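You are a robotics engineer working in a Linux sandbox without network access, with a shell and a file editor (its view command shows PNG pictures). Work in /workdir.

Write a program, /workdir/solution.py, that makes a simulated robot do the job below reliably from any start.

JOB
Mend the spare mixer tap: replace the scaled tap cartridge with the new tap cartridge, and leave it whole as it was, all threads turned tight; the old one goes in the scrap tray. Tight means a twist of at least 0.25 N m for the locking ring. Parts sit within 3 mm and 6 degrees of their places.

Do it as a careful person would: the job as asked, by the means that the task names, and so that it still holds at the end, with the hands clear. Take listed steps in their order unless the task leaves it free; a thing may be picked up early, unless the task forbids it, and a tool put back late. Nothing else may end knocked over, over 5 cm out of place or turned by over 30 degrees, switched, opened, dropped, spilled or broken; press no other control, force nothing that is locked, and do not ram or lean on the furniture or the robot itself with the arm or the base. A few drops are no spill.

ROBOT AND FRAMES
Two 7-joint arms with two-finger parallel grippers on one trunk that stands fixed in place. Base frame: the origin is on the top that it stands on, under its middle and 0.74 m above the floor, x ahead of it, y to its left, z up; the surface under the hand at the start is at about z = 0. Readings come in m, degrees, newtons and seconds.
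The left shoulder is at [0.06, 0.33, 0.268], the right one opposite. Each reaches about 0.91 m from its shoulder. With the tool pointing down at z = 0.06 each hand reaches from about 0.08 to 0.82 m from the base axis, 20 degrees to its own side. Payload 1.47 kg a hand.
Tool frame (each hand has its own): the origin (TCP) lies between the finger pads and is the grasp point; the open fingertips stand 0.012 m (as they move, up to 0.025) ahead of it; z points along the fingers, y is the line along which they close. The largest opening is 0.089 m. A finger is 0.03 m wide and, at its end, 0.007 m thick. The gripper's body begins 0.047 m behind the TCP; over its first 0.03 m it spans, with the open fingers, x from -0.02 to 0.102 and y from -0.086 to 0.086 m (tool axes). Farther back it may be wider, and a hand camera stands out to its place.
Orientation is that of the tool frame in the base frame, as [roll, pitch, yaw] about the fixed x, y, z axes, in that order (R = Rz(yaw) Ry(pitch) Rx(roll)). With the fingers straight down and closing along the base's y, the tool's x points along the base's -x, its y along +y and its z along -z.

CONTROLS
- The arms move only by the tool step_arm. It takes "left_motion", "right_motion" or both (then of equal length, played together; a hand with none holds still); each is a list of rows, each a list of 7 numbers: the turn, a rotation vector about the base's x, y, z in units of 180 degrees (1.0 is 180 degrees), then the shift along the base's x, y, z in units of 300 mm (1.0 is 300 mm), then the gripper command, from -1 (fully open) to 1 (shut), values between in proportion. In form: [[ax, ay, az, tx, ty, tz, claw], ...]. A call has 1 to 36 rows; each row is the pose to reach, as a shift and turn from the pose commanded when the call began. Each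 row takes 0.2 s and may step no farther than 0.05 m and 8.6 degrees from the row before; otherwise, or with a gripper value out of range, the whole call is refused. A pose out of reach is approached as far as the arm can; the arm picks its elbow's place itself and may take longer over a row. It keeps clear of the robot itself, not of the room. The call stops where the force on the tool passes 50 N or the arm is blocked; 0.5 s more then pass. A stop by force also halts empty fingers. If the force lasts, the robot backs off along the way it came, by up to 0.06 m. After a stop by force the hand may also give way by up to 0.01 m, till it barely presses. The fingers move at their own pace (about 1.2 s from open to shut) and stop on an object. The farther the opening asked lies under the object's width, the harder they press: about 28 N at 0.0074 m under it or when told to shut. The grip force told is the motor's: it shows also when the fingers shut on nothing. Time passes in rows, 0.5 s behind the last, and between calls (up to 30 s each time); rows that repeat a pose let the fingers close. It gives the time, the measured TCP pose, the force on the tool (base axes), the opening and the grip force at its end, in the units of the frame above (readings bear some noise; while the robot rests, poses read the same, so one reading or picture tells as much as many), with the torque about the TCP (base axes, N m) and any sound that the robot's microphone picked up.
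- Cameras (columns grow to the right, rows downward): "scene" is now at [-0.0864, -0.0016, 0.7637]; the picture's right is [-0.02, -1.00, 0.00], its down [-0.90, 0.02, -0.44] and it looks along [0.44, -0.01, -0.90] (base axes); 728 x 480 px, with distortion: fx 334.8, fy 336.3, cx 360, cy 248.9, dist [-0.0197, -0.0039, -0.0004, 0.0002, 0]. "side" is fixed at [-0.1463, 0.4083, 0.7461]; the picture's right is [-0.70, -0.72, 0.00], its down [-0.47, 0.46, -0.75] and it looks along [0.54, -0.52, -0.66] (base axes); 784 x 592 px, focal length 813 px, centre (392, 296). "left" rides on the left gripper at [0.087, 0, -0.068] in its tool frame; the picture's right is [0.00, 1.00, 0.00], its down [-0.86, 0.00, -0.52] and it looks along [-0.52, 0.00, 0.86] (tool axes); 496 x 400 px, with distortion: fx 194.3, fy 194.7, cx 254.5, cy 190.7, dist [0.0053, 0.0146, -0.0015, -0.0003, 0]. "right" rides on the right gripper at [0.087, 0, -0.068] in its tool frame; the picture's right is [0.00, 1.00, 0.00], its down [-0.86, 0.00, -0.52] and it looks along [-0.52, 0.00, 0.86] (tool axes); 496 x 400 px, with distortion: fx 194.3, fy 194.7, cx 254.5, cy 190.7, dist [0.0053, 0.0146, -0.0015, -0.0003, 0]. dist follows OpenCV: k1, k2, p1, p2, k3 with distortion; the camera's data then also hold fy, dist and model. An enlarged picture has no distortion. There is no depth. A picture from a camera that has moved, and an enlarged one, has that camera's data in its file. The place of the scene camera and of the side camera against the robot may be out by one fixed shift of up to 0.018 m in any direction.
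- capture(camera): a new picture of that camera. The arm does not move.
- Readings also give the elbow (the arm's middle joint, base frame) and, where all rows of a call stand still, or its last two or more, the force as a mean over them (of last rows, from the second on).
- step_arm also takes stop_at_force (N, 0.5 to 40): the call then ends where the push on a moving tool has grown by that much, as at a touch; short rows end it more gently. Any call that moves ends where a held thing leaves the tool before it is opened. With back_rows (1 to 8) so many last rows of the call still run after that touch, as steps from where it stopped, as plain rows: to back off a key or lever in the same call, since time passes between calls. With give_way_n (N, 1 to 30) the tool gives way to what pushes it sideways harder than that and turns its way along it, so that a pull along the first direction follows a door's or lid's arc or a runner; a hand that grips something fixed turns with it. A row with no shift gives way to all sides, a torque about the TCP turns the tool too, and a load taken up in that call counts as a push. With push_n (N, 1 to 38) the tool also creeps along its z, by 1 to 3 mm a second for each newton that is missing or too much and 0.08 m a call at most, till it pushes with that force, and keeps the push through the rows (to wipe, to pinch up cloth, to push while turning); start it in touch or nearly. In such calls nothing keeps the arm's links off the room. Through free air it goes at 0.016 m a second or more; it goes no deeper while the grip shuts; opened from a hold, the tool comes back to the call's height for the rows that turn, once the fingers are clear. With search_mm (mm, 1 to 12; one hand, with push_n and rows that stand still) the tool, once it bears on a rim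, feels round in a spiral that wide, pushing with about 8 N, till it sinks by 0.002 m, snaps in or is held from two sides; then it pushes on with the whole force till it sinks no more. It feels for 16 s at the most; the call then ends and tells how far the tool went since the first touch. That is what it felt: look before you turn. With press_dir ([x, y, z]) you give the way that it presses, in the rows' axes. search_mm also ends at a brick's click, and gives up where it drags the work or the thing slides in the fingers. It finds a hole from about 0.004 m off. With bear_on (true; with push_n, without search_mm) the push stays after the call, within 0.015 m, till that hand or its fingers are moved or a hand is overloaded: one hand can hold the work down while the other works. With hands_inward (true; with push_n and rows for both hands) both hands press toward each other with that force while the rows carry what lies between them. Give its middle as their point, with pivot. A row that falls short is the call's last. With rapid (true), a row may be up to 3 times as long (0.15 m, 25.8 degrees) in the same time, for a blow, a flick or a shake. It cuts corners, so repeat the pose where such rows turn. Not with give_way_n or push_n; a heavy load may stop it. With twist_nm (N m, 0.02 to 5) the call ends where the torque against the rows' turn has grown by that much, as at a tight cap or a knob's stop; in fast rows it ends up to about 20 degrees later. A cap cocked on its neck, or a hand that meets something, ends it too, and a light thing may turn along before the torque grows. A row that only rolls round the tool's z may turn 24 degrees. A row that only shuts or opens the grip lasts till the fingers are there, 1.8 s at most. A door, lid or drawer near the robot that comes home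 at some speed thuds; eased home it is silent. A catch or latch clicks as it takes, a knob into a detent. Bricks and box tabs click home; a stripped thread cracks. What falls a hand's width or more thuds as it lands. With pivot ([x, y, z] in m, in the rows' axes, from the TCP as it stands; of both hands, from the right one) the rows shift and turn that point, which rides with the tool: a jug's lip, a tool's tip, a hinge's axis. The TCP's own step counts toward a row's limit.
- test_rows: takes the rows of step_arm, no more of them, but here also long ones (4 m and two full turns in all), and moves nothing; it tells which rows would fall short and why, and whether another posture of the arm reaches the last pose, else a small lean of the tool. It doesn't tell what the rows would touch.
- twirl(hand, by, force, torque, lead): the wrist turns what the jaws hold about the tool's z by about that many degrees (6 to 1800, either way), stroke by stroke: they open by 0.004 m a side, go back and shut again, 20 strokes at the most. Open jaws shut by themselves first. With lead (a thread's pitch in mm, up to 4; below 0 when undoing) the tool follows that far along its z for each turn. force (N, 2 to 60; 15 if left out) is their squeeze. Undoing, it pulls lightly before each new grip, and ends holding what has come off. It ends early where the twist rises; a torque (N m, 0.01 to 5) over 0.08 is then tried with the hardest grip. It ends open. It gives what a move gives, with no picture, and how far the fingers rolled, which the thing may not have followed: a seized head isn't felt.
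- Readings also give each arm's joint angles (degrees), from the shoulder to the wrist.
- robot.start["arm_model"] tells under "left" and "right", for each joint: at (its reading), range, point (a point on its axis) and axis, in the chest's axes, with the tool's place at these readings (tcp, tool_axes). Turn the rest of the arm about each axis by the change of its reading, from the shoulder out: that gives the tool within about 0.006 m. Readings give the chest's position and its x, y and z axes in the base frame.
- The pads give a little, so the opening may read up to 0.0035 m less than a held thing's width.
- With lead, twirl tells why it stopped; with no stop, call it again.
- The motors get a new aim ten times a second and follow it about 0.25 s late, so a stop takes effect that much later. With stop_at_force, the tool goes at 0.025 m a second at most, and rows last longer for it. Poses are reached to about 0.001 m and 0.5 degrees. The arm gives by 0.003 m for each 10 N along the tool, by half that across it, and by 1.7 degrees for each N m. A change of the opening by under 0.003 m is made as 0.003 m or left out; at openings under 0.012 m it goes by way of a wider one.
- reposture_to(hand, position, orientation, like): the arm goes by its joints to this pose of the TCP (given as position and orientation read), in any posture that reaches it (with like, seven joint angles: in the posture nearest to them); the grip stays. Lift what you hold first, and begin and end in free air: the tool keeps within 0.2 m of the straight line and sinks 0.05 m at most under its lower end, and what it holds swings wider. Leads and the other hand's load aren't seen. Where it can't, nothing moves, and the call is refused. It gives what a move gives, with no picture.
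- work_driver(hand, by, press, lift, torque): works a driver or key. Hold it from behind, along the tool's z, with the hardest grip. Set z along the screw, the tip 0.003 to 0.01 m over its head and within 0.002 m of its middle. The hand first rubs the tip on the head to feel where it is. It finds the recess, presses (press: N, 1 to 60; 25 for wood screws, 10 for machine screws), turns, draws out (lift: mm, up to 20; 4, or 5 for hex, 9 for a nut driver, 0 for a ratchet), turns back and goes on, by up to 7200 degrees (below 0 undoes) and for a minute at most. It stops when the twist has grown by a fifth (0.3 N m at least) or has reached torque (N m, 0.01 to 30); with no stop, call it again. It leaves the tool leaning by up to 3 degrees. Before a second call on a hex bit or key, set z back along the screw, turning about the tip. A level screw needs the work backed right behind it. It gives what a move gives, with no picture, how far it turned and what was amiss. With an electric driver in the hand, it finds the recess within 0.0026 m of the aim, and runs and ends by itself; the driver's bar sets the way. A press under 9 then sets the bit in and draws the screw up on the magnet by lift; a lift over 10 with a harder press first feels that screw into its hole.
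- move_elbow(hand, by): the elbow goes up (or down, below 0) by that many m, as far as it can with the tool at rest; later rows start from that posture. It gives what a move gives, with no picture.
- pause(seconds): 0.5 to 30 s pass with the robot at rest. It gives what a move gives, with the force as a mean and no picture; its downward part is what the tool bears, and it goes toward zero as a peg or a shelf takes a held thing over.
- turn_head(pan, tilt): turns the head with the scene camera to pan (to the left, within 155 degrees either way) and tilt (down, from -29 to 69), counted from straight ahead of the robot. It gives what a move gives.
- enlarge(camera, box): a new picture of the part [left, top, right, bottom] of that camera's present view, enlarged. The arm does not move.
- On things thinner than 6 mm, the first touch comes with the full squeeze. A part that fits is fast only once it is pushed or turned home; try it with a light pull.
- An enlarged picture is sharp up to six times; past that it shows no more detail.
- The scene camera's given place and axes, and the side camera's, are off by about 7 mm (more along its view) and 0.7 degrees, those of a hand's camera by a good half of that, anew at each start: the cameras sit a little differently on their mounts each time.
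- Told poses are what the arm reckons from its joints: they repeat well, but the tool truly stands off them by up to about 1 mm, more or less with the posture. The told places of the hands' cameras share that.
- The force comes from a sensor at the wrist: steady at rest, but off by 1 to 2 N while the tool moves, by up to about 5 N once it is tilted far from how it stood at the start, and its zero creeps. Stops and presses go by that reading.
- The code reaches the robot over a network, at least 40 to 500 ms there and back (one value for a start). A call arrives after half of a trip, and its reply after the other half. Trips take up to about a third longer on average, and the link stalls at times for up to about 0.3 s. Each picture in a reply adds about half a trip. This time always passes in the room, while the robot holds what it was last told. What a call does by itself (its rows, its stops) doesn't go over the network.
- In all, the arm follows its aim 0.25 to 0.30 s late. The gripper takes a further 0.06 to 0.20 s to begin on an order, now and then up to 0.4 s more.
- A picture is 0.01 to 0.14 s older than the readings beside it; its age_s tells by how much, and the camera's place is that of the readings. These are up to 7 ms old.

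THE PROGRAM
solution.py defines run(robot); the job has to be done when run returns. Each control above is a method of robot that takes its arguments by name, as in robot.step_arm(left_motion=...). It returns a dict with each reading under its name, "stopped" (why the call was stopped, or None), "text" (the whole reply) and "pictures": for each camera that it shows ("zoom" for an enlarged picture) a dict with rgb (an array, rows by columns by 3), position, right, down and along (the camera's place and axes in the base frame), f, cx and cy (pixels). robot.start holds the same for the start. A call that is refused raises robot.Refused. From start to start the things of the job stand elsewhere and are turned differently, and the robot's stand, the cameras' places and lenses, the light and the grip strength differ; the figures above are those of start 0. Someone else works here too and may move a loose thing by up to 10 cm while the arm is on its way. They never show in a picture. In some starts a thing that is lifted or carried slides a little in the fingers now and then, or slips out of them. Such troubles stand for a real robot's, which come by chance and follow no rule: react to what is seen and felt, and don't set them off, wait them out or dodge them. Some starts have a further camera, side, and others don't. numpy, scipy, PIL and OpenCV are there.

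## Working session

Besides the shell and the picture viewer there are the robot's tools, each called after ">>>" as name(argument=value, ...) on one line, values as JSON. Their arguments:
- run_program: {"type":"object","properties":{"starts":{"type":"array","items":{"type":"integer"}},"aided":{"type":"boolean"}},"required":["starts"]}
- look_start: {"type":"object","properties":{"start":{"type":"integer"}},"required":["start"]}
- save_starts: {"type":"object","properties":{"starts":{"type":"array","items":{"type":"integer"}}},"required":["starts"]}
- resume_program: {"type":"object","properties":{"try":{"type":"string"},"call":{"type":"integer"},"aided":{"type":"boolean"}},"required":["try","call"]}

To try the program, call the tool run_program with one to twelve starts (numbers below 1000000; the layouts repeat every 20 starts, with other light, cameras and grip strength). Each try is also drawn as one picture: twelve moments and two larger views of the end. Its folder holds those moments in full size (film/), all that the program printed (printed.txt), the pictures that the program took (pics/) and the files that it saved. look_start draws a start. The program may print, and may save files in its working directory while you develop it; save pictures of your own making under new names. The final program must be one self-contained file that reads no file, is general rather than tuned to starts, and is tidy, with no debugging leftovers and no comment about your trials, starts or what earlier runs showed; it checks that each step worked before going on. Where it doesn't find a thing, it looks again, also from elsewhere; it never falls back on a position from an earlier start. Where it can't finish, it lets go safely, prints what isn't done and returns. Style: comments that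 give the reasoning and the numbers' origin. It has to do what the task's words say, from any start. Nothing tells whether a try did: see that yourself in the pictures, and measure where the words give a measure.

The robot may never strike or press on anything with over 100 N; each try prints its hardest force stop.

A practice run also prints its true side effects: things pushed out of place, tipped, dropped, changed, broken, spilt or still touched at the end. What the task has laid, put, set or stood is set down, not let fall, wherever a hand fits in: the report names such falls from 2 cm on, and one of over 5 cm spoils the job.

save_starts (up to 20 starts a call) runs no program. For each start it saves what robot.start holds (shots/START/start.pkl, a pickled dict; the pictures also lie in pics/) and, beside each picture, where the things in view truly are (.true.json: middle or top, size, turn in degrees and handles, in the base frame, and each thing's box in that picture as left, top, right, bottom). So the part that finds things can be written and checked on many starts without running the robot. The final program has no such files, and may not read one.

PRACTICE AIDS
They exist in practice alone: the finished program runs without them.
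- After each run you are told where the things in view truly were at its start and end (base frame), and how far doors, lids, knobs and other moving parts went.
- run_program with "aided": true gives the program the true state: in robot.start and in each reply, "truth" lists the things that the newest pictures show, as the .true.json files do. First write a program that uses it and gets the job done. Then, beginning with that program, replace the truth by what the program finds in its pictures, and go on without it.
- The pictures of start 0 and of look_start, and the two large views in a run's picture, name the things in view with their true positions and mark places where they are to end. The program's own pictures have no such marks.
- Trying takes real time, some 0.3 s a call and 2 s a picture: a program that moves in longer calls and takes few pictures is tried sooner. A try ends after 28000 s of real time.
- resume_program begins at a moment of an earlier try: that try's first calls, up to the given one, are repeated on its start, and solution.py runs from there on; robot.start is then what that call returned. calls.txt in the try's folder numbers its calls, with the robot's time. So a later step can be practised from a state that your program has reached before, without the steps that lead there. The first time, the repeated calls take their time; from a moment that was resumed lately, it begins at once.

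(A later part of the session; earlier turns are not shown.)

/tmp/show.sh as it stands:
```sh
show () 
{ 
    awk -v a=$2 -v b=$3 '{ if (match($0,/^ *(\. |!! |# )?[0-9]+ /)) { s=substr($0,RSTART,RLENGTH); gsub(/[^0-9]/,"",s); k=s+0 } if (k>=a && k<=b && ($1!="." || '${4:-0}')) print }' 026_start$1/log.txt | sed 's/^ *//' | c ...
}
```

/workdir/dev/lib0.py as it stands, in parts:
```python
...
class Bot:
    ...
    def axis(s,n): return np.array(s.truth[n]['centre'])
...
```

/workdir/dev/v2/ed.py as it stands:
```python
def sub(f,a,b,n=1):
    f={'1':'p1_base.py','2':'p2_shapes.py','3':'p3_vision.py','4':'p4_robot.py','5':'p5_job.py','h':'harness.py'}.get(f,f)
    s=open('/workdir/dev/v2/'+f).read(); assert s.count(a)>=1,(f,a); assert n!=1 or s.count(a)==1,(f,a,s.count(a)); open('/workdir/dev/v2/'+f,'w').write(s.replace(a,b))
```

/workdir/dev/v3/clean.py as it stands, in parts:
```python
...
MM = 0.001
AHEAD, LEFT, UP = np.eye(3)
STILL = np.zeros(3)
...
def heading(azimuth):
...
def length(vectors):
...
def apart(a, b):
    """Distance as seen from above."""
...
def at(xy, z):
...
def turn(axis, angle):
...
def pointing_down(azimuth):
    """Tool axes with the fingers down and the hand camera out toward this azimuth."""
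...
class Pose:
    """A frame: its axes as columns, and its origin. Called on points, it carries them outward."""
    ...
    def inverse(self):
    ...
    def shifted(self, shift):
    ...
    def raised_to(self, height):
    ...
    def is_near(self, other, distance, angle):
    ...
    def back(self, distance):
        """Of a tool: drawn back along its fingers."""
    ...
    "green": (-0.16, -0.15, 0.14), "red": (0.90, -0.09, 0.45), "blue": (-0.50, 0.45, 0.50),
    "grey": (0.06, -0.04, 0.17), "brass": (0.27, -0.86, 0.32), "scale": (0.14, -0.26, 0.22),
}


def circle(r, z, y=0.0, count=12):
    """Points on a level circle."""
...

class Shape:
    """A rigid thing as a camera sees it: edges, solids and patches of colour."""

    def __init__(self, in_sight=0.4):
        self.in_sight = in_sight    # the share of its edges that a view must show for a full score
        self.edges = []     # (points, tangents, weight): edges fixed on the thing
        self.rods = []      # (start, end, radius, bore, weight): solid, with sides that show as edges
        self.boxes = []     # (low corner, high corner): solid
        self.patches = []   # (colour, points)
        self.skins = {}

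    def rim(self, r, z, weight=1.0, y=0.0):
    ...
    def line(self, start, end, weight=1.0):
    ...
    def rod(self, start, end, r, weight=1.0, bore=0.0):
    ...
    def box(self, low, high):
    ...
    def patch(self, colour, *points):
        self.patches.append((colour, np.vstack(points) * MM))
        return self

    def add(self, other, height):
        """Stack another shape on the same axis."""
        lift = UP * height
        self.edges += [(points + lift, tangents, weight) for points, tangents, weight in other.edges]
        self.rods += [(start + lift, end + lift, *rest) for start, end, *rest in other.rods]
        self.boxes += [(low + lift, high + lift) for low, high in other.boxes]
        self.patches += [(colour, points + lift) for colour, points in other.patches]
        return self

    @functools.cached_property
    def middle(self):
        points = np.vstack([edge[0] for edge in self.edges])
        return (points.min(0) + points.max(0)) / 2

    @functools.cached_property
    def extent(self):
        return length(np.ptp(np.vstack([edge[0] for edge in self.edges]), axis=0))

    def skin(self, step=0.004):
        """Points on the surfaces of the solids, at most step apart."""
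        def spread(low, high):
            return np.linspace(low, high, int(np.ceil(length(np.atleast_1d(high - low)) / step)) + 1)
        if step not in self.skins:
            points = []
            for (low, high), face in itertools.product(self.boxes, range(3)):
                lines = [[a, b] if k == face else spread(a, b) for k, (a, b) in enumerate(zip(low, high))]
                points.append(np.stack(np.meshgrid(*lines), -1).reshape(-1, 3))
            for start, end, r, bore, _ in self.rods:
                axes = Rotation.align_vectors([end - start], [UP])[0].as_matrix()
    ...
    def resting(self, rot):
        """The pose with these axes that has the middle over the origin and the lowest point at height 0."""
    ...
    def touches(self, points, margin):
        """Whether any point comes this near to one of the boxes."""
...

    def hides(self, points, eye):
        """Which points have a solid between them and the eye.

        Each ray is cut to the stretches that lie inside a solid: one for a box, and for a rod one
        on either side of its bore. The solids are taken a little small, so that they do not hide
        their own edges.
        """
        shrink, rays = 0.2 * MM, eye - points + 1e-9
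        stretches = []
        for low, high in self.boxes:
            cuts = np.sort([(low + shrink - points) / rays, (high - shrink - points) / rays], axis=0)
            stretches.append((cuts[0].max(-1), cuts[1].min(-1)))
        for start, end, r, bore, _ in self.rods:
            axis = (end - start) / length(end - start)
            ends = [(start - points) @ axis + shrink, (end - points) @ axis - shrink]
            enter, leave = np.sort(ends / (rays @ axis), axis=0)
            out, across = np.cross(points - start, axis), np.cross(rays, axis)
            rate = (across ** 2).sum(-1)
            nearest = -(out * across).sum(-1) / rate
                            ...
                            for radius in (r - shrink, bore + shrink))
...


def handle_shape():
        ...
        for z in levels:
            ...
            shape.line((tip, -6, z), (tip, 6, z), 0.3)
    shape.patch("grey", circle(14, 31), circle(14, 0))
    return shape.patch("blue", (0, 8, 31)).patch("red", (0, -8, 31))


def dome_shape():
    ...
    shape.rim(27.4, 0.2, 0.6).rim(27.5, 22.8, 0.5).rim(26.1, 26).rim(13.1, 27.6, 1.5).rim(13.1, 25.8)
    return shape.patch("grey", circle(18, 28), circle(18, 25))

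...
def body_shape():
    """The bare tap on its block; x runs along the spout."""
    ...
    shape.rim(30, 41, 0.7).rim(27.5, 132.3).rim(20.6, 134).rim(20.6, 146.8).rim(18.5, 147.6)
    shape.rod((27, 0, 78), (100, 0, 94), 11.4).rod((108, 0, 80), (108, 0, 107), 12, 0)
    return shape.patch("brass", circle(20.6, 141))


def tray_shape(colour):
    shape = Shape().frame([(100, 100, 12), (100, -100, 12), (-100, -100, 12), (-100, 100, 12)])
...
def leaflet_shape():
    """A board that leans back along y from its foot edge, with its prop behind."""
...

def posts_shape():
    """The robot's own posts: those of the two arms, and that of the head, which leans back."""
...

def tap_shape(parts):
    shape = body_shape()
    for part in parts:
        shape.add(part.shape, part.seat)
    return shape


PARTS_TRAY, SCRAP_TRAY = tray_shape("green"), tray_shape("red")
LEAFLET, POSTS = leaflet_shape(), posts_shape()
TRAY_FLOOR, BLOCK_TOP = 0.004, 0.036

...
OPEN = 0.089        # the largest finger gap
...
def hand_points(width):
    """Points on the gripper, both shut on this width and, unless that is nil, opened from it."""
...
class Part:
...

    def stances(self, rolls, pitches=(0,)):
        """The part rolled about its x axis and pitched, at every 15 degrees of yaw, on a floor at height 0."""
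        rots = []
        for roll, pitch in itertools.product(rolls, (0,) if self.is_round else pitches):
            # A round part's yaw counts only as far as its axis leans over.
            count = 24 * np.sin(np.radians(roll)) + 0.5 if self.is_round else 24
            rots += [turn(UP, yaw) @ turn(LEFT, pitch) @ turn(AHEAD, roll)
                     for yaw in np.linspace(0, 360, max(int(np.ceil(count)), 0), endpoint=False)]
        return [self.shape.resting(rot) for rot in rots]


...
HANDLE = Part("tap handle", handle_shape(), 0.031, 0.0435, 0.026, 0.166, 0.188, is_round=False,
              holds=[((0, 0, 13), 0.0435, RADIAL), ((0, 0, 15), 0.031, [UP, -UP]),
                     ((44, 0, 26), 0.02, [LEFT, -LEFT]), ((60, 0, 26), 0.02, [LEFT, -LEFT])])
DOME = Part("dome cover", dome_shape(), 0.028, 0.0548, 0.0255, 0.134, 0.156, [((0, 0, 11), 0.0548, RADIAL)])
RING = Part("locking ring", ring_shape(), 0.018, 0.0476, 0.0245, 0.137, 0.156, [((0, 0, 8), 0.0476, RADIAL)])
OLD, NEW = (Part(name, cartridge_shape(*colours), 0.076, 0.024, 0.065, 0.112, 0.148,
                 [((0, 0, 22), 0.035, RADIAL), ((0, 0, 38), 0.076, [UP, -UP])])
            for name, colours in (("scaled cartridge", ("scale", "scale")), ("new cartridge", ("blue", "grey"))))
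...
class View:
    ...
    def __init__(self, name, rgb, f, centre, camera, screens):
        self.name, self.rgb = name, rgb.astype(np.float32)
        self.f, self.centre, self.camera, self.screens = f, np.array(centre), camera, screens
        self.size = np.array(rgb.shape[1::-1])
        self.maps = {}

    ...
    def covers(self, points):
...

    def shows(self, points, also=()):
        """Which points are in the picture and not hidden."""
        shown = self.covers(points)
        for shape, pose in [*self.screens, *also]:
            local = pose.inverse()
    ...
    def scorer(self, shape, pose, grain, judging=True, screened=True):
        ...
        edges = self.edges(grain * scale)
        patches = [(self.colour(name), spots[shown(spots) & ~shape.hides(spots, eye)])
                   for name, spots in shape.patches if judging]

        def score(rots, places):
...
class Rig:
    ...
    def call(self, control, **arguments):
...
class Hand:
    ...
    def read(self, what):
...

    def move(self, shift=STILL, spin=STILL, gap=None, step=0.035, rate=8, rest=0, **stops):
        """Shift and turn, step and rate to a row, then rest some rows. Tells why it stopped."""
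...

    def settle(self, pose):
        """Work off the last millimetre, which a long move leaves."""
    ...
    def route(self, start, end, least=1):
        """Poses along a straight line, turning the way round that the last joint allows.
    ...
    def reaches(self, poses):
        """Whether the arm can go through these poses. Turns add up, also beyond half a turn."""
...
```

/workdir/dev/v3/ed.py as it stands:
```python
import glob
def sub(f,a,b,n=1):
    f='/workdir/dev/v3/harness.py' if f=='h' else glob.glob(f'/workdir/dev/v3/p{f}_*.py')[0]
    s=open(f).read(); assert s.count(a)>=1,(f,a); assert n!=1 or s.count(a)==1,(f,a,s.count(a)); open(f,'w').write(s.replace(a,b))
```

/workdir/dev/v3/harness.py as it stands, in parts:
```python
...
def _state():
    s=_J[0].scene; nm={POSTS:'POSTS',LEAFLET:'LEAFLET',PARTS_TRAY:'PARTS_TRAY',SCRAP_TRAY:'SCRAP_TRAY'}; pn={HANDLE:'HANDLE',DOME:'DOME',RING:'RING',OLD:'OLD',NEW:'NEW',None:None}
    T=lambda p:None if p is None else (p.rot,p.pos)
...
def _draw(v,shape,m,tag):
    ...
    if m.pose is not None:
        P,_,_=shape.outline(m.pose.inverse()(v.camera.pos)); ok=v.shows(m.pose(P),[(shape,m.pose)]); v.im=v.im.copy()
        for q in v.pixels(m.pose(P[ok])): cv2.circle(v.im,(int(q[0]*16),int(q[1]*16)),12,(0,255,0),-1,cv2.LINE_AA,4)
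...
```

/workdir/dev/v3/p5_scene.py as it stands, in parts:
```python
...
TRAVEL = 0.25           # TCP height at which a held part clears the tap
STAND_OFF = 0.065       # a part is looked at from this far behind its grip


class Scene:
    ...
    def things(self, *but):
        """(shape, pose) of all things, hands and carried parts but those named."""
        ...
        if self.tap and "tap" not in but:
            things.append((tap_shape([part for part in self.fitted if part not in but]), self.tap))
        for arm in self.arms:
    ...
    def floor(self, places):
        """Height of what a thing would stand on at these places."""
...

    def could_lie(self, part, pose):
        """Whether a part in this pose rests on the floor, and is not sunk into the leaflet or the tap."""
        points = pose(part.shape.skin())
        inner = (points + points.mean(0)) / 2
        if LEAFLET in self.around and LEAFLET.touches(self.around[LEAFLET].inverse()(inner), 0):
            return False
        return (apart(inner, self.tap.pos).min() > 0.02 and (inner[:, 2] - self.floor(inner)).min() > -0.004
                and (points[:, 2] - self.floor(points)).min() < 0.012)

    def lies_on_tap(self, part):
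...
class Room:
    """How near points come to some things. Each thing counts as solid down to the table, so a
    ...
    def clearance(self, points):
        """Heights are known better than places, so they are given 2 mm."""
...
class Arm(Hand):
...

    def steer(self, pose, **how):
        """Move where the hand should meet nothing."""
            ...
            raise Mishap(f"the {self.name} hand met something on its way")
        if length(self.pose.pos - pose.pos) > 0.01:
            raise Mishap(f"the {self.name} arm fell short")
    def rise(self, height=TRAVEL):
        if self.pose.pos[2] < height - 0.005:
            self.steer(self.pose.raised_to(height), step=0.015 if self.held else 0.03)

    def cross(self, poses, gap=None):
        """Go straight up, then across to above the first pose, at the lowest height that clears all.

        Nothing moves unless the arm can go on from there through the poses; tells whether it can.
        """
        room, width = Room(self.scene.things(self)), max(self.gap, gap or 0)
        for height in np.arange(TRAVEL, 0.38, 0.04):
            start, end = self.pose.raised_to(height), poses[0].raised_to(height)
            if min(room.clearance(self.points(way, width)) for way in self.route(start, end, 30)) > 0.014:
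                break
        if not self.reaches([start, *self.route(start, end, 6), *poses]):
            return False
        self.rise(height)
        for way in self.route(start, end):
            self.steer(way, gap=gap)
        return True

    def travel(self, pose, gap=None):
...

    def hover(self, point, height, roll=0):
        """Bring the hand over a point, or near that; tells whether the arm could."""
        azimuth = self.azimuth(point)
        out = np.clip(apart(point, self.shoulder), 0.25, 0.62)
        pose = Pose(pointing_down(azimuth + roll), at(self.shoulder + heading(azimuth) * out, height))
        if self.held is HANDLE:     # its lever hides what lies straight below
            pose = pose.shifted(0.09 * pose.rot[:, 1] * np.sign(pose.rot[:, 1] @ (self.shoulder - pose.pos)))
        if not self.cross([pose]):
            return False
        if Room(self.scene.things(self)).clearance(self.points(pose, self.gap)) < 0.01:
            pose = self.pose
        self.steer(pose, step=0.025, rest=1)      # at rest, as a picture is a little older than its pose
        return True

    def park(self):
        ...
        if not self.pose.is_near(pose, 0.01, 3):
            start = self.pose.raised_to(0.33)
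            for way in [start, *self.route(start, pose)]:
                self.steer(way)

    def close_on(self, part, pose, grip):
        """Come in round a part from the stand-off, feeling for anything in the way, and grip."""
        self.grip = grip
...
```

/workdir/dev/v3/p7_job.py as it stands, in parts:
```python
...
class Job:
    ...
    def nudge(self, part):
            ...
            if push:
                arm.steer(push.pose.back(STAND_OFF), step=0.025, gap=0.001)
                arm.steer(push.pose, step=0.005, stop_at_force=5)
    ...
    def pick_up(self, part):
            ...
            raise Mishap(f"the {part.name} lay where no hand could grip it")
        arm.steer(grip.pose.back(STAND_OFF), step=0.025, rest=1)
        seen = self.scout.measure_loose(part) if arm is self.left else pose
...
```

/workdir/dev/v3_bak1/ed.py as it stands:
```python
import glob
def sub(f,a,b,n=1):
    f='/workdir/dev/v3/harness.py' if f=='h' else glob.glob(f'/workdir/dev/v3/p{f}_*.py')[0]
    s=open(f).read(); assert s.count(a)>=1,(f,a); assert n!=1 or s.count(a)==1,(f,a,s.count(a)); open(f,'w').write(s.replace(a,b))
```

View /workdir/pics/a.png

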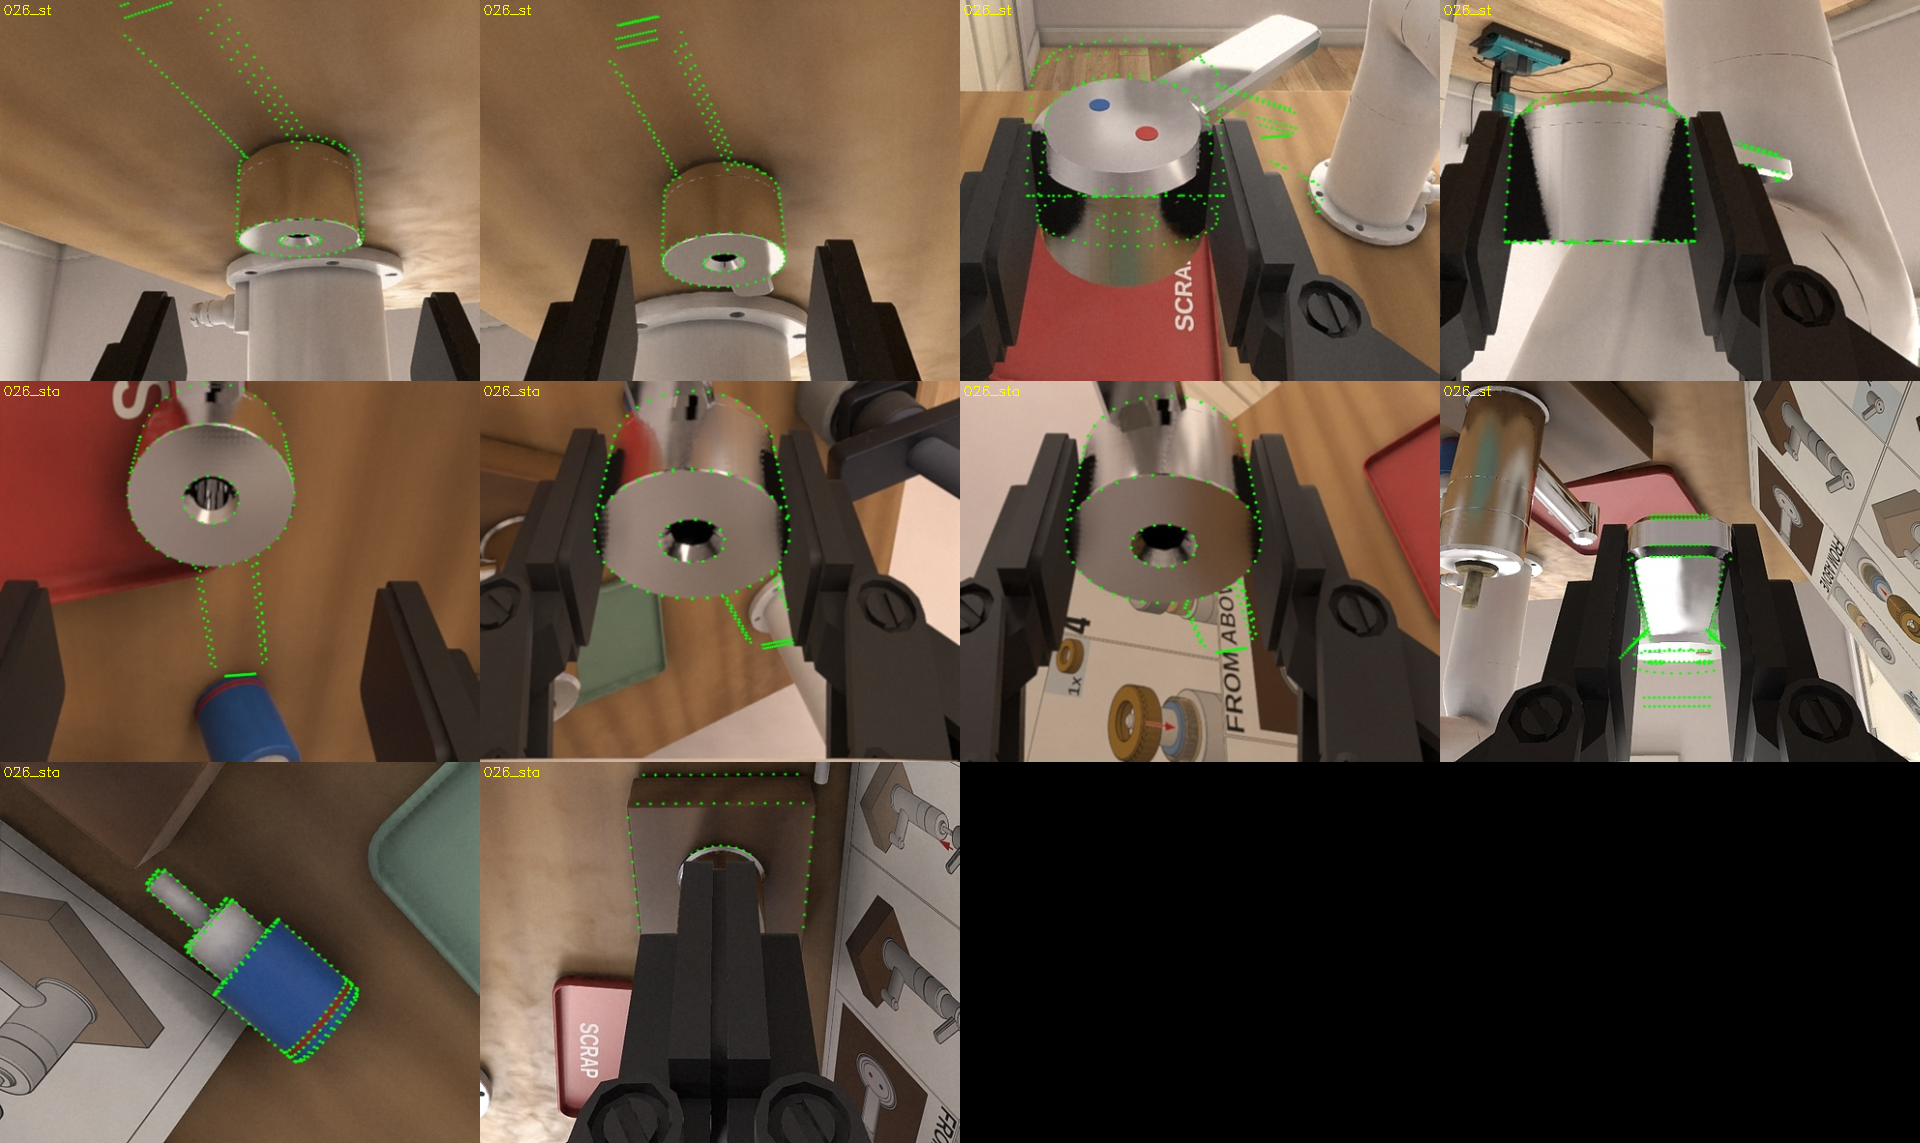

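```bash
cd /workdir/runs; . /tmp/show.sh; show 11 128 145 1 | tail -24;  show 11 383 392 | cut -c1-120; grep -A14 'hold_tap' 022_start11/log.txt | head -30 | cut -c1-150; sed -n '/def hold_tap/,/def let_tap_go/p' ../dev/v2/*job*.py | head -60
```

```text
. 128 l (279.8,-10.8,130.3|-59.7,179.7) F=[-0.5, 0.1, 0.4] T=0.01 g=0.0415 t=249.7 q=[67, -4, -9, 139, -1, 45, -2]
128 measure_loose(new cartridge)
~ v0129 search <(280.3,-10.9,0.0|60.0,0.0) s=0.76> 2nd 0.07 0.4s
-> (280.3,-10.9,0.0|60.0,0.0)
RESULT ok new cartridge
129 hold_tap()
. 131 l (279.8,-9.8,249.8|-59.7,179.7) F=[0.1, 0.3, 0.3] T=0.01 g=0.0415 t=252.0 q=[65, -13, -7, 127, -2, 66, -1]
. 132 l (235.3,264.8,299.9|71.6,179.6) F=[-0.2, 0.0, 0.2] T=0.01 g=0.0415 t=256.0 q=[24, -61, -2, 149, -2, 92, 95]
. 133 r (345.2,-324.7,360.4|-6.2,179.8) F=[-0.8, 0.6, -0.5] T=-0.01 g=0.0447 t=259.1 q=[-12, -37, 8, 127, 5, 90, 1]
. 134 r (359.3,-199.7,359.6|-98.1,179.6) F=[-0.6, 0.5, -0.7] T=0.00 g=0.0447 t=262.2 q=[-33, -41, 38, 121, 23, 93, 96]
# 135 test_rows ["right hand would fall short: row 2, 3, 4, 5 (row 2: the arm would meet the robot's body; short by 0.074 m and 0.0 degrees; another posture of the arm "]
# 136 test_rows ["right hand would fall short: row 2, 3, 4, 5 (row 2: the arm would meet the robot's body; short by 0.064 m and 0.0 degrees; another posture of the arm "]
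# 137 test_rows ["right hand would fall short: row 2, 3, 4, 5 (row 2: the arm would meet the robot's body; short by 0.044 m and 0.0 degrees; another posture of the arm "]
. 139 r (241.6,-109.9,273.3|-155.1,117.0) F=[-1.3, 1.4, -0.5] T=-0.09 g=0.0447 t=265.5 q=[-30, -47, 25, 160, 68, 108, 122]
139 measure_spout()
~ v0140 refine <(172.5,84.9,-0.0|-107.6,0.0) s=0.54>
->  (176.1,84.7,0.0|-107.6,0.0)
. 141 r (170.4,-27.4,113.8|-155.0,117.0) F=[-0.9, 1.1, 0.0] T=-0.06 g=0.0447 t=269.0 q=[24, -20, 17, 174, 100, 61, 101]
. 142 r (157.6,15.7,90.4|-154.8,117.6) F=[-0.5, 1.2, -0.5] T=-0.01 g=0.0447 t=271.9 q=[28, -8, 24, 168, 115, 55, 93]
. 143 r (157.8,14.8,90.2|-155.0,117.0) F=[-0.8, 1.0, -0.4] T=-0.06 g=0.0447 t=272.9 q=[28, -7, 24, 168, 115, 56, 93]
. 144 r (156.6,14.4,87.9|-155.0,116.9) F=[-1.2, -1.7, -5.9] T=-0.10 g=0.0305 t=274.4 q=[28, -6, 24, 168, 115, 56, 92]
144 let_tap_go()
. 145 r (156.8,14.2,87.5|-155.0,116.7) F=[-2.0, -2.7, -4.4] T=0.01 g=0.0305 t=275.7 q=[28, -6, 23, 168, 115, 57, 92]
# 388 test_rows ["right hand would fall short: row 2, 3, 4, 5 (row 2: the arm would meet the robot's body; short by 0.08
# 389 test_rows ["right hand would fall short: row 2, 3, 4, 5 (row 2: the arm would meet the robot's body; short by 0.02
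# 390 test_rows ["right hand would fall short: row 3, 4, 5 (row 3: the arm would meet the robot's body; short by 0.085 m
# 391 test_rows ["right hand would fall short: row 1, 2, 3, 4, 5 (row 1: the arm would meet the robot's body; short by 0
!! 391 Failed: the right hand cannot reach the spout | at (241.7,260.2,299.4|68.0,179.7) gap 0.0725
RESULT FAIL dome cover the right hand cannot reach the spout
391 wind_up()
391 l.get_clear()
391 let_tap_go()
  42 hold_tap()
    . 44 l (233.0,265.7,300.5|72.4,0.2) F=[-0.2, -1.1, 0.0] T=-0.01 g=0.0887 t=65.8
    . 45 r (345.3,-324.7,359.6|-5.8,0.3) F=[-0.1, -0.3, 0.2] T=0.00 g=0.0452 t=68.8
    . 46 r (360.4,-200.1,360.3|-97.4,0.4) F=[-0.3, -0.1, 0.0] T=-0.01 g=0.0452 t=71.9
    # 47 test_rows ["right hand would fall short: row 2, 3, 4, 5 (row 2: the arm would meet the robot's body; short by 0.073 m and 0.0 degrees; anothe
    # 48 test_rows ["right hand would fall short: row 2, 3, 4, 5 (row 2: the arm would meet the robot's body; short by 0.063 m and 0.0 degrees; anothe
    # 49 test_rows ["right hand would fall short: row 2, 3, 4, 5 (row 2: the arm would meet the robot's body; short by 0.033 m and 0.0 degrees; anothe
    . 51 r (244.0,-109.5,273.3|-154.4,62.9) F=[-0.7, 0.5, 1.2] T=-0.07 g=0.0452 t=75.3
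    51 measure_spout()
      ~ v0052 refine <(173.5,84.4,0.0|-107.0,0.0) s=0.70>
      ->  (176.2,84.6,0.0|-107.0,0.0)
    . 53 r (171.1,-27.4,113.6|-154.0,63.1) F=[-0.5, 0.4, 0.9] T=-0.05 g=0.0452 t=78.7
    . 54 r (158.7,15.4,91.0|-154.3,62.6) F=[-0.6, 0.9, 0.7] T=-0.05 g=0.0452 t=81.4
    . 55 r (158.9,15.0,90.8|-154.4,63.0) F=[-0.8, 0.5, 0.8] T=-0.09 g=0.0452 t=82.5
    . 56 r (160.7,14.1,89.0|-154.3,62.1) F=[3.3, 0.7, -0.2] T=-0.17 g=0.0245 t=83.9
--
  86 hold_tap()
  86 grip_on_tap(dome cover)
    86 choose([24],0.0728,Room)
      . 88 l (448.5,251.2,250.1|60.2,0.2) F=[0.0, 0.1, 1.1] T=0.01 g=0.0612 t=129.7
      . 89 l (176.0,84.6,249.9|60.2,0.4) F=[0.2, -0.1, 1.1] T=0.00 g=0.0725 t=132.3
      -> (176.2,84.5,159.5|60.0,0.0)
    . 90 l (177.3,84.3,249.6|59.7,0.4) F=[0.3, 0.0, 1.3] T=0.00 g=0.0725 t=133.4
    90 measure_on_tap(dome cover)
      90 measure_tap()
        ~ v0091 search <(175.3,84.9,0.0|-107.0,0.0) s=0.60> 2nd 0.00 0.4s
        -> View (175.3,84.9,0.0|-107.0,0.0)
      ~ v0091 search <(175.3,84.9,134.2|-107.0,0.0) s=0.97> 2nd 0.12 0.1s
      -> <(175.3,84.9,134.2|-107.0,0.0) s=0.97>
    . 92 l (174.8,84.8,224.8|60.2,0.2) F=[-0.1, 0.2, 0.9] T=0.00 g=0.0725 t=135.0
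    def hold_tap(self):
        """Grip the spout from its end, leaning out of the left hand's way.

        The tap stands loose and weighs less than the pull that its parts need. The spout climbs
        at 12 degrees; 66 mm from the tap's axis its middle is 87 mm high.
        """
        if self.way_out:
            return
        hand, spout = self.right, self.tap.yaw
        outward, sideways = heading(spout), heading(spout + 90)
        # The left hand watches from the side, in case the tap is moved meanwhile.
        watch = self.tap.pos - 0.19 * outward
        self.travel(Pose(pointing_down(spout + 180 if abs(self.left.roll(upright(watch, spout + 180))) < 150
                                       else spout + 130), at(watch, 0.3)))
        start = Pose(pointing_down(min(spout + 10, -70)), np.array([0.36, -0.2, 0.36]))
        for way in hand.route(hand.pose, start):
            hand.go(way, gap=0.045)
        room, probe = Room(self.things(["tap", "right"])), hand_shape(0.045).skin(0.012)
        leans = [(46, 26), (46, 35), (45, 45), (42, 60), (39, 60)]
        back = [(46, -35), (46, -25)]       # toward the robot: better for a spout that points ahead
        for tilt, side in back + leans if spout > -65 else leans + back:
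            rot = turn(turn(sideways, -12) @ outward, -side) @ turn(sideways, tilt) @ pointing_down(spout)
            grip = Pose(rot, at(self.tap.pos, 0.087) + 0.066 * outward - 0.008 * rot[:, 2])
            before = grip.shifted(-0.05 * rot[:, 2])
            away = UP + 0.35 * outward + sideways * np.sign(side) * max(0, abs(side) - 28) / 55
            way = [before.shifted(0.16 * away), before.shifted(0.08 * away), before, grip]
            if (min(room.clearance(pose(probe)) for pose in way) > 0.007
                    and hand.reaches(way + [grip.shifted(-0.008 * UP)])):
                break
        else:
            raise Failed("the right hand cannot reach the spout")
        self.way_out = [way[0]]
        hand.go(way[0])
        self.measure_spout()
        self.way_out = [before, way[0]]
        if hand.go(before, step=0.025) or hand.go(grip, step=0.005, stop_at_force=6):
            self.let_tap_go()
            raise Mishap("the right hand met something on its way to the spout")
        hand.settle(grip)
        hand.tare()
        hand.move(gap=0)
        if abs(hand.gap - 0.0228) > 0.004:
            self.let_tap_go()
            raise Mishap("the right hand missed the spout")

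    def let_tap_go(self):
```

```bash
cd /workdir/dev/v3; cat > /tmp/hg.py <<'EOF'
exec(open('/workdir/dev/v3/clean.py').read())
# left hand swept volume: radial envelope by height
pts=[]
for part,low in((DOME,0),(RING,0),(OLD,0),(HANDLE,0)):
    g=Pose(pointing_down(0),UP*(part.seat+part.reach-0.003)); pts.append(g(hand_points(part.width)))
L=np.vstack(pts); Lr=np.column_stack([length(L[:,:2]),L[:,2]])
from scipy.spatial import cKDTree
T=cKDTree(np.vstack([Lr*[s,1] for s in np.linspace(0,1,40)]))
spout=0; outward,sideways=heading(0),heading(90)
body=body_shape()
print('side: '+' '.join(f'{t:9d}' for t in range(20,51,5)))
for side in (0,15,26,35,45,52,60,68,75,85):
    row=[]
    for tilt in range(20,51,5):
        rot = turn(turn(sideways, -12) @ outward, -side) @ turn(sideways, tilt) @ pointing_down(spout)
        grip = Pose(rot, UP*0.087 + 0.066 * outward).back(0.008)
        P=grip(np.vstack([hand_points(0.027)]))
        d=T.query(np.column_stack([length(P[:,:2]),P[:,2]]))[0].min()
        onblock=(np.abs(P[:,0]-0.03)<0.09)&(np.abs(P[:,1])<0.06)
        h=(P[:,2]-0.036*onblock).min()
        row.append(f'{d*1000:4.0f}/{h*1000:4.0f}')
    print(f'{side:4d}: '+' '.join(row))
EOF
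python3 /tmp/hg.py
```

```text
side:        20        25        30        35        40        45        50
   0:    0/  30    0/  30    1/  29    1/  29    4/  29   10/  29   20/  29
  15:    0/  24    0/  24    0/  23    1/  23    3/  23   10/  22   20/  22
  26:    0/  20    0/  20    0/  19    0/  19    9/  18   17/  18   25/  18
  35:    0/  18    0/  17    0/  16    2/  16   12/  16   19/  16   23/  16
  45:    0/  16    0/  15    1/  15    5/  14   10/  14   15/  14   19/  14
  52:    0/  15    0/  15    1/  14    4/  14    9/  13   13/  13   17/  13
  60:    2/  15    1/  15    1/  14    5/  14    9/  13   13/  11   16/  10
  68:    3/  13    4/  10    5/   9    8/   9   11/   9   15/   8   15/   7
  75:    7/   3    8/   3   10/   3   13/   2   15/   2   16/   3   16/   3
  85:    9/  -8   12/  -8   14/  -8   16/  -7   17/  -7   17/  -6   18/  -5
```

```bash
cd /workdir/dev/v3; cat > /tmp/e1.py <<'EOF'
from ed import sub
sub('2','''"scale": (0.14, -0.26, 0.22),
''','''"scale": (0.14, -0.26, 0.22),
    "wood": (0.27, -0.42, 0.2),
''')
sub('2','''        self.patches = []   # (colour, points)
''','''        self.patches = []   # (colour, points, normals): those on chrome have normals
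''')
sub('2','''        self.patches.append((colour, np.vstack(points) * MM))
        return self
''','''        self.patches.append((colour, np.vstack(points) * MM, None))
        return self

    def chrome(self, *faces, colour="grey"):
        """A patch on polished metal, from pairs of points and normals."""
        points, normals = zip(*(np.broadcast_arrays(*face) for face in faces))
        self.patches.append((colour, np.vstack(points) * MM, np.vstack(normals)))
        return self
''')
sub('2','''        self.patches += [(colour, points + lift) for colour, points in other.patches]''',
'''        self.patches += [(colour, points + lift, normals) for colour, points, normals in other.patches]''')
sub('2','''    def hides(self, points, eye):''','''    def spots(self, eye, up):
        """(colour, points) of the patches that eye sees. Chrome counts only where it mirrors what is
        above: elsewhere it takes the table's colour."""
        for colour, points, normals in self.patches:
            if normals is not None:
                rays = (eye - points) / length(eye - points)[:, None]
                points = points[2 * (rays * normals).sum(-1) * (normals @ up) - rays @ up > 0.3]
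            yield colour, points[~self.hides(points, eye)]

    def hides(self, points, eye):''')
sub('2','''    shape.patch("grey", circle(14, 31), circle(14, 0))
    return shape.patch("blue", (0, 8, 31)).patch("red", (0, -8, 31))
''','''    spine = np.linspace((30, 0, 25.7), (82, 0, 25.7), 8)
    shape.chrome((circle(14, 31), UP), (circle(14, 0), -UP), flank(22, 7), flank(22, 17))
    shape.chrome(*[(spine + out, out / length(out)) for out in (10 * LEFT, -10 * LEFT, 4.3 * UP, -4.3 * UP)])
    return shape.chrome(([(0, 8, 31)], UP), colour="blue").chrome(([(0, -8, 31)], UP), colour="red")
''')
sub('2','''    return shape.patch("grey", circle(18, 28), circle(18, 25))''','''    return shape.chrome((circle(18, 28), UP), (circle(18, 25), -UP), flank(27.5, 11))''')
sub('2','''class Shape:
''','''def flank(r, z):
    """Points round an upright cylinder, and its normals there."""
    return circle(r, z, count=24), circle(1, 0, count=24)


class Shape:
''')
sub('2','''    shape.rod((27, 0, 78), (100, 0, 94), 11.4).rod((108, 0, 80), (108, 0, 107), 12, 0)
    return shape.patch("brass", circle(20.6, 141))
''','''    shape.rod((27, 0, 78), (100, 0, 94), 11.4).rod((108, 0, 80), (108, 0, 107), 12, 0)
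    shape.add(Shape().rim(11.5, 106).rim(9, 107.5, 0.5), (108 * MM, 0, 0))
    shape.chrome((np.linspace((40, 0, 92.6), (90, 0, 103.6), 8), UP))
    return shape.patch("brass", circle(20.6, 141))
''')
sub('2','''    def add(self, other, height):
        """Stack another shape on the same axis."""
        lift = UP * height
''','''    def add(self, other, lift):
''')
sub('2','''def tap_shape(parts):
    shape = body_shape()
    for part in parts:
        shape.add(part.shape, part.seat)
    return shape


PARTS_TRAY, SCRAP_TRAY = tray_shape("green"), tray_shape("red")
LEAFLET, POSTS = leaflet_shape(), posts_shape()
''','''@functools.cache
def tap_shape(*parts):
    shape = body_shape()
    for part in parts:
        shape.add(part.shape, UP * part.seat)
    return shape


PARTS_TRAY, SCRAP_TRAY = tray_shape("green"), tray_shape("red")
LEAFLET, POSTS, WALL = leaflet_shape(), posts_shape(), wall_shape()
VEILED_TAP = body_shape().wall(36, 135, 190, 0)     # for when it is not known what lies on top
''')
sub('2','''def posts_shape():''','''def wall_shape():
    """The line where the table meets the wall; x points into the wall. That counts as 2 cm nearer."""
    shape, along = Shape().box((-20, -900, 895), (150, 900, 900)), range(-500, 500, 100)
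    for y in along:
        shape.line((0, y, 0), (0, y + 100, 0))
    return shape.patch("wood", [(-50, y + 50, 0) for y in along]).patch("grey", [(0, y + 50, 60) for y in along])


def posts_shape():''')
sub('2','''    def stances(self, rolls, pitches=(0,)):
        """The part rolled about its x axis and pitched, at every 15 degrees of yaw, on a floor at height 0."""
        rots = []
        for roll, pitch in itertools.product(rolls, (0,) if self.is_round else pitches):
            # A round part's yaw counts only as far as its axis leans over.
            count = 24 * np.sin(np.radians(roll)) + 0.5 if self.is_round else 24
            rots += [turn(UP, yaw) @ turn(LEFT, pitch) @ turn(AHEAD, roll)
                     for yaw in np.linspace(0, 360, max(int(np.ceil(count)), 0), endpoint=False)]
        return [self.shape.resting(rot) for rot in rots]
''','''    def stances(self, rolls, pitches=(0,), headings=range(0, 360, 12)):
        """The part rolled about its x axis, pitched and turned, on a floor at height 0."""
        attitudes = itertools.product(rolls, pitches, headings)
        if self.is_round:       # its heading counts only as far as its axis leans over
            counts = np.ceil(24 * np.sin(np.radians(rolls)) + 0.5).clip(0).astype(int)
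            attitudes = [(roll, 0, 360 * k / count) for roll, count in zip(rolls, counts) for k in range(count)]
        return [self.shape.resting(Rotation.from_euler("xyz", angles, degrees=True).as_matrix())
                for angles in attitudes]
''')
sub('3','''        patches = [(self.colour(name), spots[shown(spots) & ~shape.hides(spots, eye)])
                   for name, spots in shape.patches if judging]
''','''        patches = [(self.colour(name), spots[shown(spots)]) for name, spots in shape.spots(eye, pose.rot[2]) if judging]
''')
sub('3','''        self.f, self.centre, self.camera, self.screens = f, np.array(centre), camera, screens
        self.size = np.array(rgb.shape[1::-1])
''','''        self.f, self.centre, self.camera = f, np.array(centre), camera
        self.size = np.array(rgb.shape[1::-1])
        self.screens = [(shape, pose) for shape, pose in screens if self.covers(pose(shape.skin(0.012))).any()]
''')
sub('3','''    def shows(self, points, also=()):
        """Which points are in the picture and not hidden."""
        shown = self.covers(points)
        for shape, pose in [*self.screens, *also]:''','''    def shows(self, points):
        """Which points are in the picture and not hidden."""
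        shown = self.covers(points)
        for shape, pose in self.screens:''')
sub('h','ok=v.shows(m.pose(P),[(shape,m.pose)])','ok=v.shows(m.pose(P))&~shape.hides(P,m.pose.inverse()(v.camera.pos))')
sub('h',"nm={POSTS:'POSTS',","nm={WALL:'WALL',POSTS:'POSTS',")
sub('4','def move(self, shift=STILL, spin=STILL, gap=None, step=0.035,','def move(self, shift=STILL, spin=STILL, gap=None, step=0.025,')
# scene
sub('5','tap_shape([part for part in self.fitted if part not in but])','tap_shape(*(part for part in self.fitted if part not in but))')
sub('5','''    def could_lie(self, part, pose):
        """Whether a part in this pose rests on the floor, and is not sunk into the leaflet or the tap."""
        points = pose(part.shape.skin())
        inner = (points + points.mean(0)) / 2
        if LEAFLET in self.around and LEAFLET.touches(self.around[LEAFLET].inverse()(inner), 0):
            return False
        return (apart(inner, self.tap.pos).min() > 0.02 and (inner[:, 2] - self.floor(inner)).min() > -0.004
                and (points[:, 2] - self.floor(points)).min() < 0.012)
''','''    def vacant(self, points):
        """Which points are neither in the wall nor under the leaflet, the tap's body or a loose part."""
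        vacant = np.ones(len(points), bool)
        if WALL in self.around:
            vacant &= self.around[WALL].inverse()(points)[:, 0] < 0
        if LEAFLET in self.around:
            x, y, _ = self.around[LEAFLET].inverse()(points).T
            vacant &= (np.abs(x) > 0.21) | (y < 0)
        for part, pose in self.loose.items():
            vacant &= length(points - pose(UP * part.height / 2)) > 0.018
        return vacant

    def could_lie(self, part, pose):
        """Whether a part in this pose rests on the floor, and is not sunk into anything."""
        points = pose(part.shape.skin())
        inner = (points + points.mean(0)) / 2
        return (self.vacant(inner).all() and apart(inner, self.tap.pos).min() > 0.02
                and (inner[:, 2] - self.floor(inner)).min() > -0.004
                and (points[:, 2] - self.floor(points)).min() < 0.012)
''')
sub('5',"""Which points are neither in the wall nor under the leaflet, the tap's body or a loose part.""","""Which points are neither in the wall, nor under or behind the leaflet, nor in a loose part.""")
sub('5','''    def cross(self, poses, gap=None):
        """Go straight up, then across to above the first pose, at the lowest height that clears all.

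        Nothing moves unless the arm can go on from there through the poses; tells whether it can.
        """
        room, width = Room(self.scene.things(self)), max(self.gap, gap or 0)
        for height in np.arange(TRAVEL, 0.38, 0.04):
            start, end = self.pose.raised_to(height), poses[0].raised_to(height)
            if min(room.clearance(self.points(way, width)) for way in self.route(start, end, 30)) > 0.014:
                break
        if not self.reaches([start, *self.route(start, end, 6), *poses]):
            return False
        self.rise(height)
        for way in self.route(start, end):
            self.steer(way, gap=gap)
        return True
''','''    def detour(self, start, end, least=1):
        """A route on which the hand turns only where its camera swings clear of the wall."""
        wall = self.scene.around.get(WALL)
        first, last = (pose.shifted(-wall.rot[:, 0] * (wall.inverse()(pose.pos)[0] + 0.16))
                       if wall and wall.inverse()(pose.pos)[0] > -0.15 else pose for pose in (start, end))
        return [first] * (first is not start) + self.route(first, last, least) + [end] * (last is not end)

    def cross(self, poses, gap=None):
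        """Go straight up, then across to above the first pose, at the lowest height that clears all.

        Nothing moves unless the arm can go on from there through the poses; tells whether it can.
        """
        room, width = Room(self.scene.things(self)), max(self.gap, gap or 0)
        for height in np.arange(TRAVEL, 0.38, 0.04):
            start, end = self.pose.raised_to(height), poses[0].raised_to(height)
            clear = min(room.clearance(self.points(way, width)) for way in self.detour(start, end, 30))
            if clear > 0.014:
                break
        if clear < min(0.0035, room.clearance(self.points(start, width))):
            return False
        if not self.reaches([start, *self.detour(start, end, 6), *poses]):
            return False
        self.rise(height)
        for way in self.detour(start, end):
            self.steer(way, gap=gap)
        return True
''')
sub('5','''    def hover(self, point, height, roll=0):
        """Bring the hand over a point, or near that; tells whether the arm could."""
        azimuth = self.azimuth(point)
        out = np.clip(apart(point, self.shoulder), 0.25, 0.62)
        pose = Pose(pointing_down(azimuth + roll), at(self.shoulder + heading(azimuth) * out, height))
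        if self.held is HANDLE:     # its lever hides what lies straight below
            pose = pose.shifted(0.09 * pose.rot[:, 1] * np.sign(pose.rot[:, 1] @ (self.shoulder - pose.pos)))
        if not self.cross([pose]):
            return False
        if Room(self.scene.things(self)).clearance(self.points(pose, self.gap)) < 0.01:
            pose = self.pose
        self.steer(pose, step=0.025, rest=1)      # at rest, as a picture is a little older than its pose
        return True
''','''    def hover(self, point, height, *rolls):
        """Bring the hand over a point, or near that, at the first of these rolls that the arm can
        take; tells whether it could. Empty fingers open, so as not to hide the point."""
        azimuth, out = self.azimuth(point), np.clip(apart(point, self.shoulder), 0.25, 0.62)
        for short, roll in itertools.product((0, 0.08), rolls):
            pose = Pose(pointing_down(azimuth + roll), at(self.shoulder + heading(azimuth) * (out - short), height))
            if self.held is HANDLE:     # its lever hides what lies straight below
                pose = pose.shifted(0.09 * pose.rot[:, 1] * np.sign(pose.rot[:, 1] @ (self.shoulder - pose.pos)))
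            if self.cross([pose], None if self.held else OPEN):
                if Room(self.scene.things(self)).clearance(self.points(pose, self.gap)) < 0.01:
                    pose = self.pose
                self.steer(pose, rest=1)      # at rest, as a picture is a little older than its pose
                return True
        return False
''')
sub('5','''            start = self.pose.raised_to(0.33)
            for way in [start, *self.route(start, pose)]:
                self.steer(way)
''','''            start = self.pose.raised_to(0.33)
            for way in [start, *self.detour(start, pose)]:
                self.steer(way, exact=False)
            if self.read("joint angles")[5] < 20 or not self.pose.is_near(pose, 0.01, 3):
                self.reposture(pose, PARKED)        # the wrist has flipped over on the way
''')
sub('5','''    def steer(self, pose, **how):''','''    def steer(self, pose, exact=True, **how):''')
sub('5','''        if length(self.pose.pos - pose.pos) > 0.01:''','''        if exact and length(self.pose.pos - pose.pos) > 0.01:''')
sub('5','''STAND_OFF = 0.065       # a part is looked at from this far behind its grip
''','''STAND_OFF = 0.065       # a part is looked at from this far behind its grip
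PARKED = [58, -63, -41, 122, -38, 109, -63]     # joint angles of a parked arm, as read
''')
sub('5','''            self.steer(self.pose.raised_to(height), step=0.015 if self.held else 0.03)''','''            self.steer(self.pose.raised_to(height), step=0.015 if self.held else 0.025)''')
sub('4','''    def settle(self, pose):''','''    def reposture(self, pose, like):
        angles = Rotation.from_matrix(pose.rot).as_euler("xyz", degrees=True)
        self.rig.call("reposture_to", hand=self.name, position=pose.pos.tolist(), orientation=angles.tolist(), like=like)

    def settle(self, pose):''')
EOF
python3 /tmp/e1.py; sed -i 's/, step=0.025, rest/, rest/; s/, step=0.025)/)/; s/, step=0.025, gap/, gap/' p5_scene.py p6_scout.py p7_job.py; grep -n 'step=0.025' p*.py; grep -h 'l (330.[0-9],4[45][0-9].[0-9],3[56]' /workdir/runs/026_*/log.txt | grep -o 'q=.*' | sort | uniq -c | sort -rn | head -5; grep -h 'r (3[23][09].[0-9],-4[45][0-9].[0-9],3[56]' /workdir/runs/026_*/log.txt | grep -o 'q=.*' | sort | uniq -c | sort -rn | head -8
```

```text
      4 q=[95, -89, -32, 117, -52, 138, -35]
      4 q=[16, -41, -26, 126, -16, 92, -91]
      2 q=[95, -89, -31, 117, -52, 138, -35]
      2 q=[94, -88, -32, 117, -52, 138, -36]
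      2 q=[89, -85, -34, 118, -50, 133, -40]
      3 q=[24, -43, -30, 125, -20, 94, -86]
      2 q=[70, -71, -40, 121, -43, 118, -55]
      2 q=[6, -38, -20, 126, -12, 90, -96]
      2 q=[5, -38, -19, 126, -12, 90, -96]
      2 q=[21, -42, -29, 126, -19, 93, -88]
      2 q=[11, -39, -23, 126, -14, 91, -93]
      2 q=[-94, -54, 38, 124, 31, 102, -148]
      2 q=[-91, 85, 146, 118, -50, 133, -40]Traceback (most recent call last):
  File "/tmp/e1.py", line 1, in <module>
    from ed import sub
ModuleNotFoundError: No module named 'ed'
```

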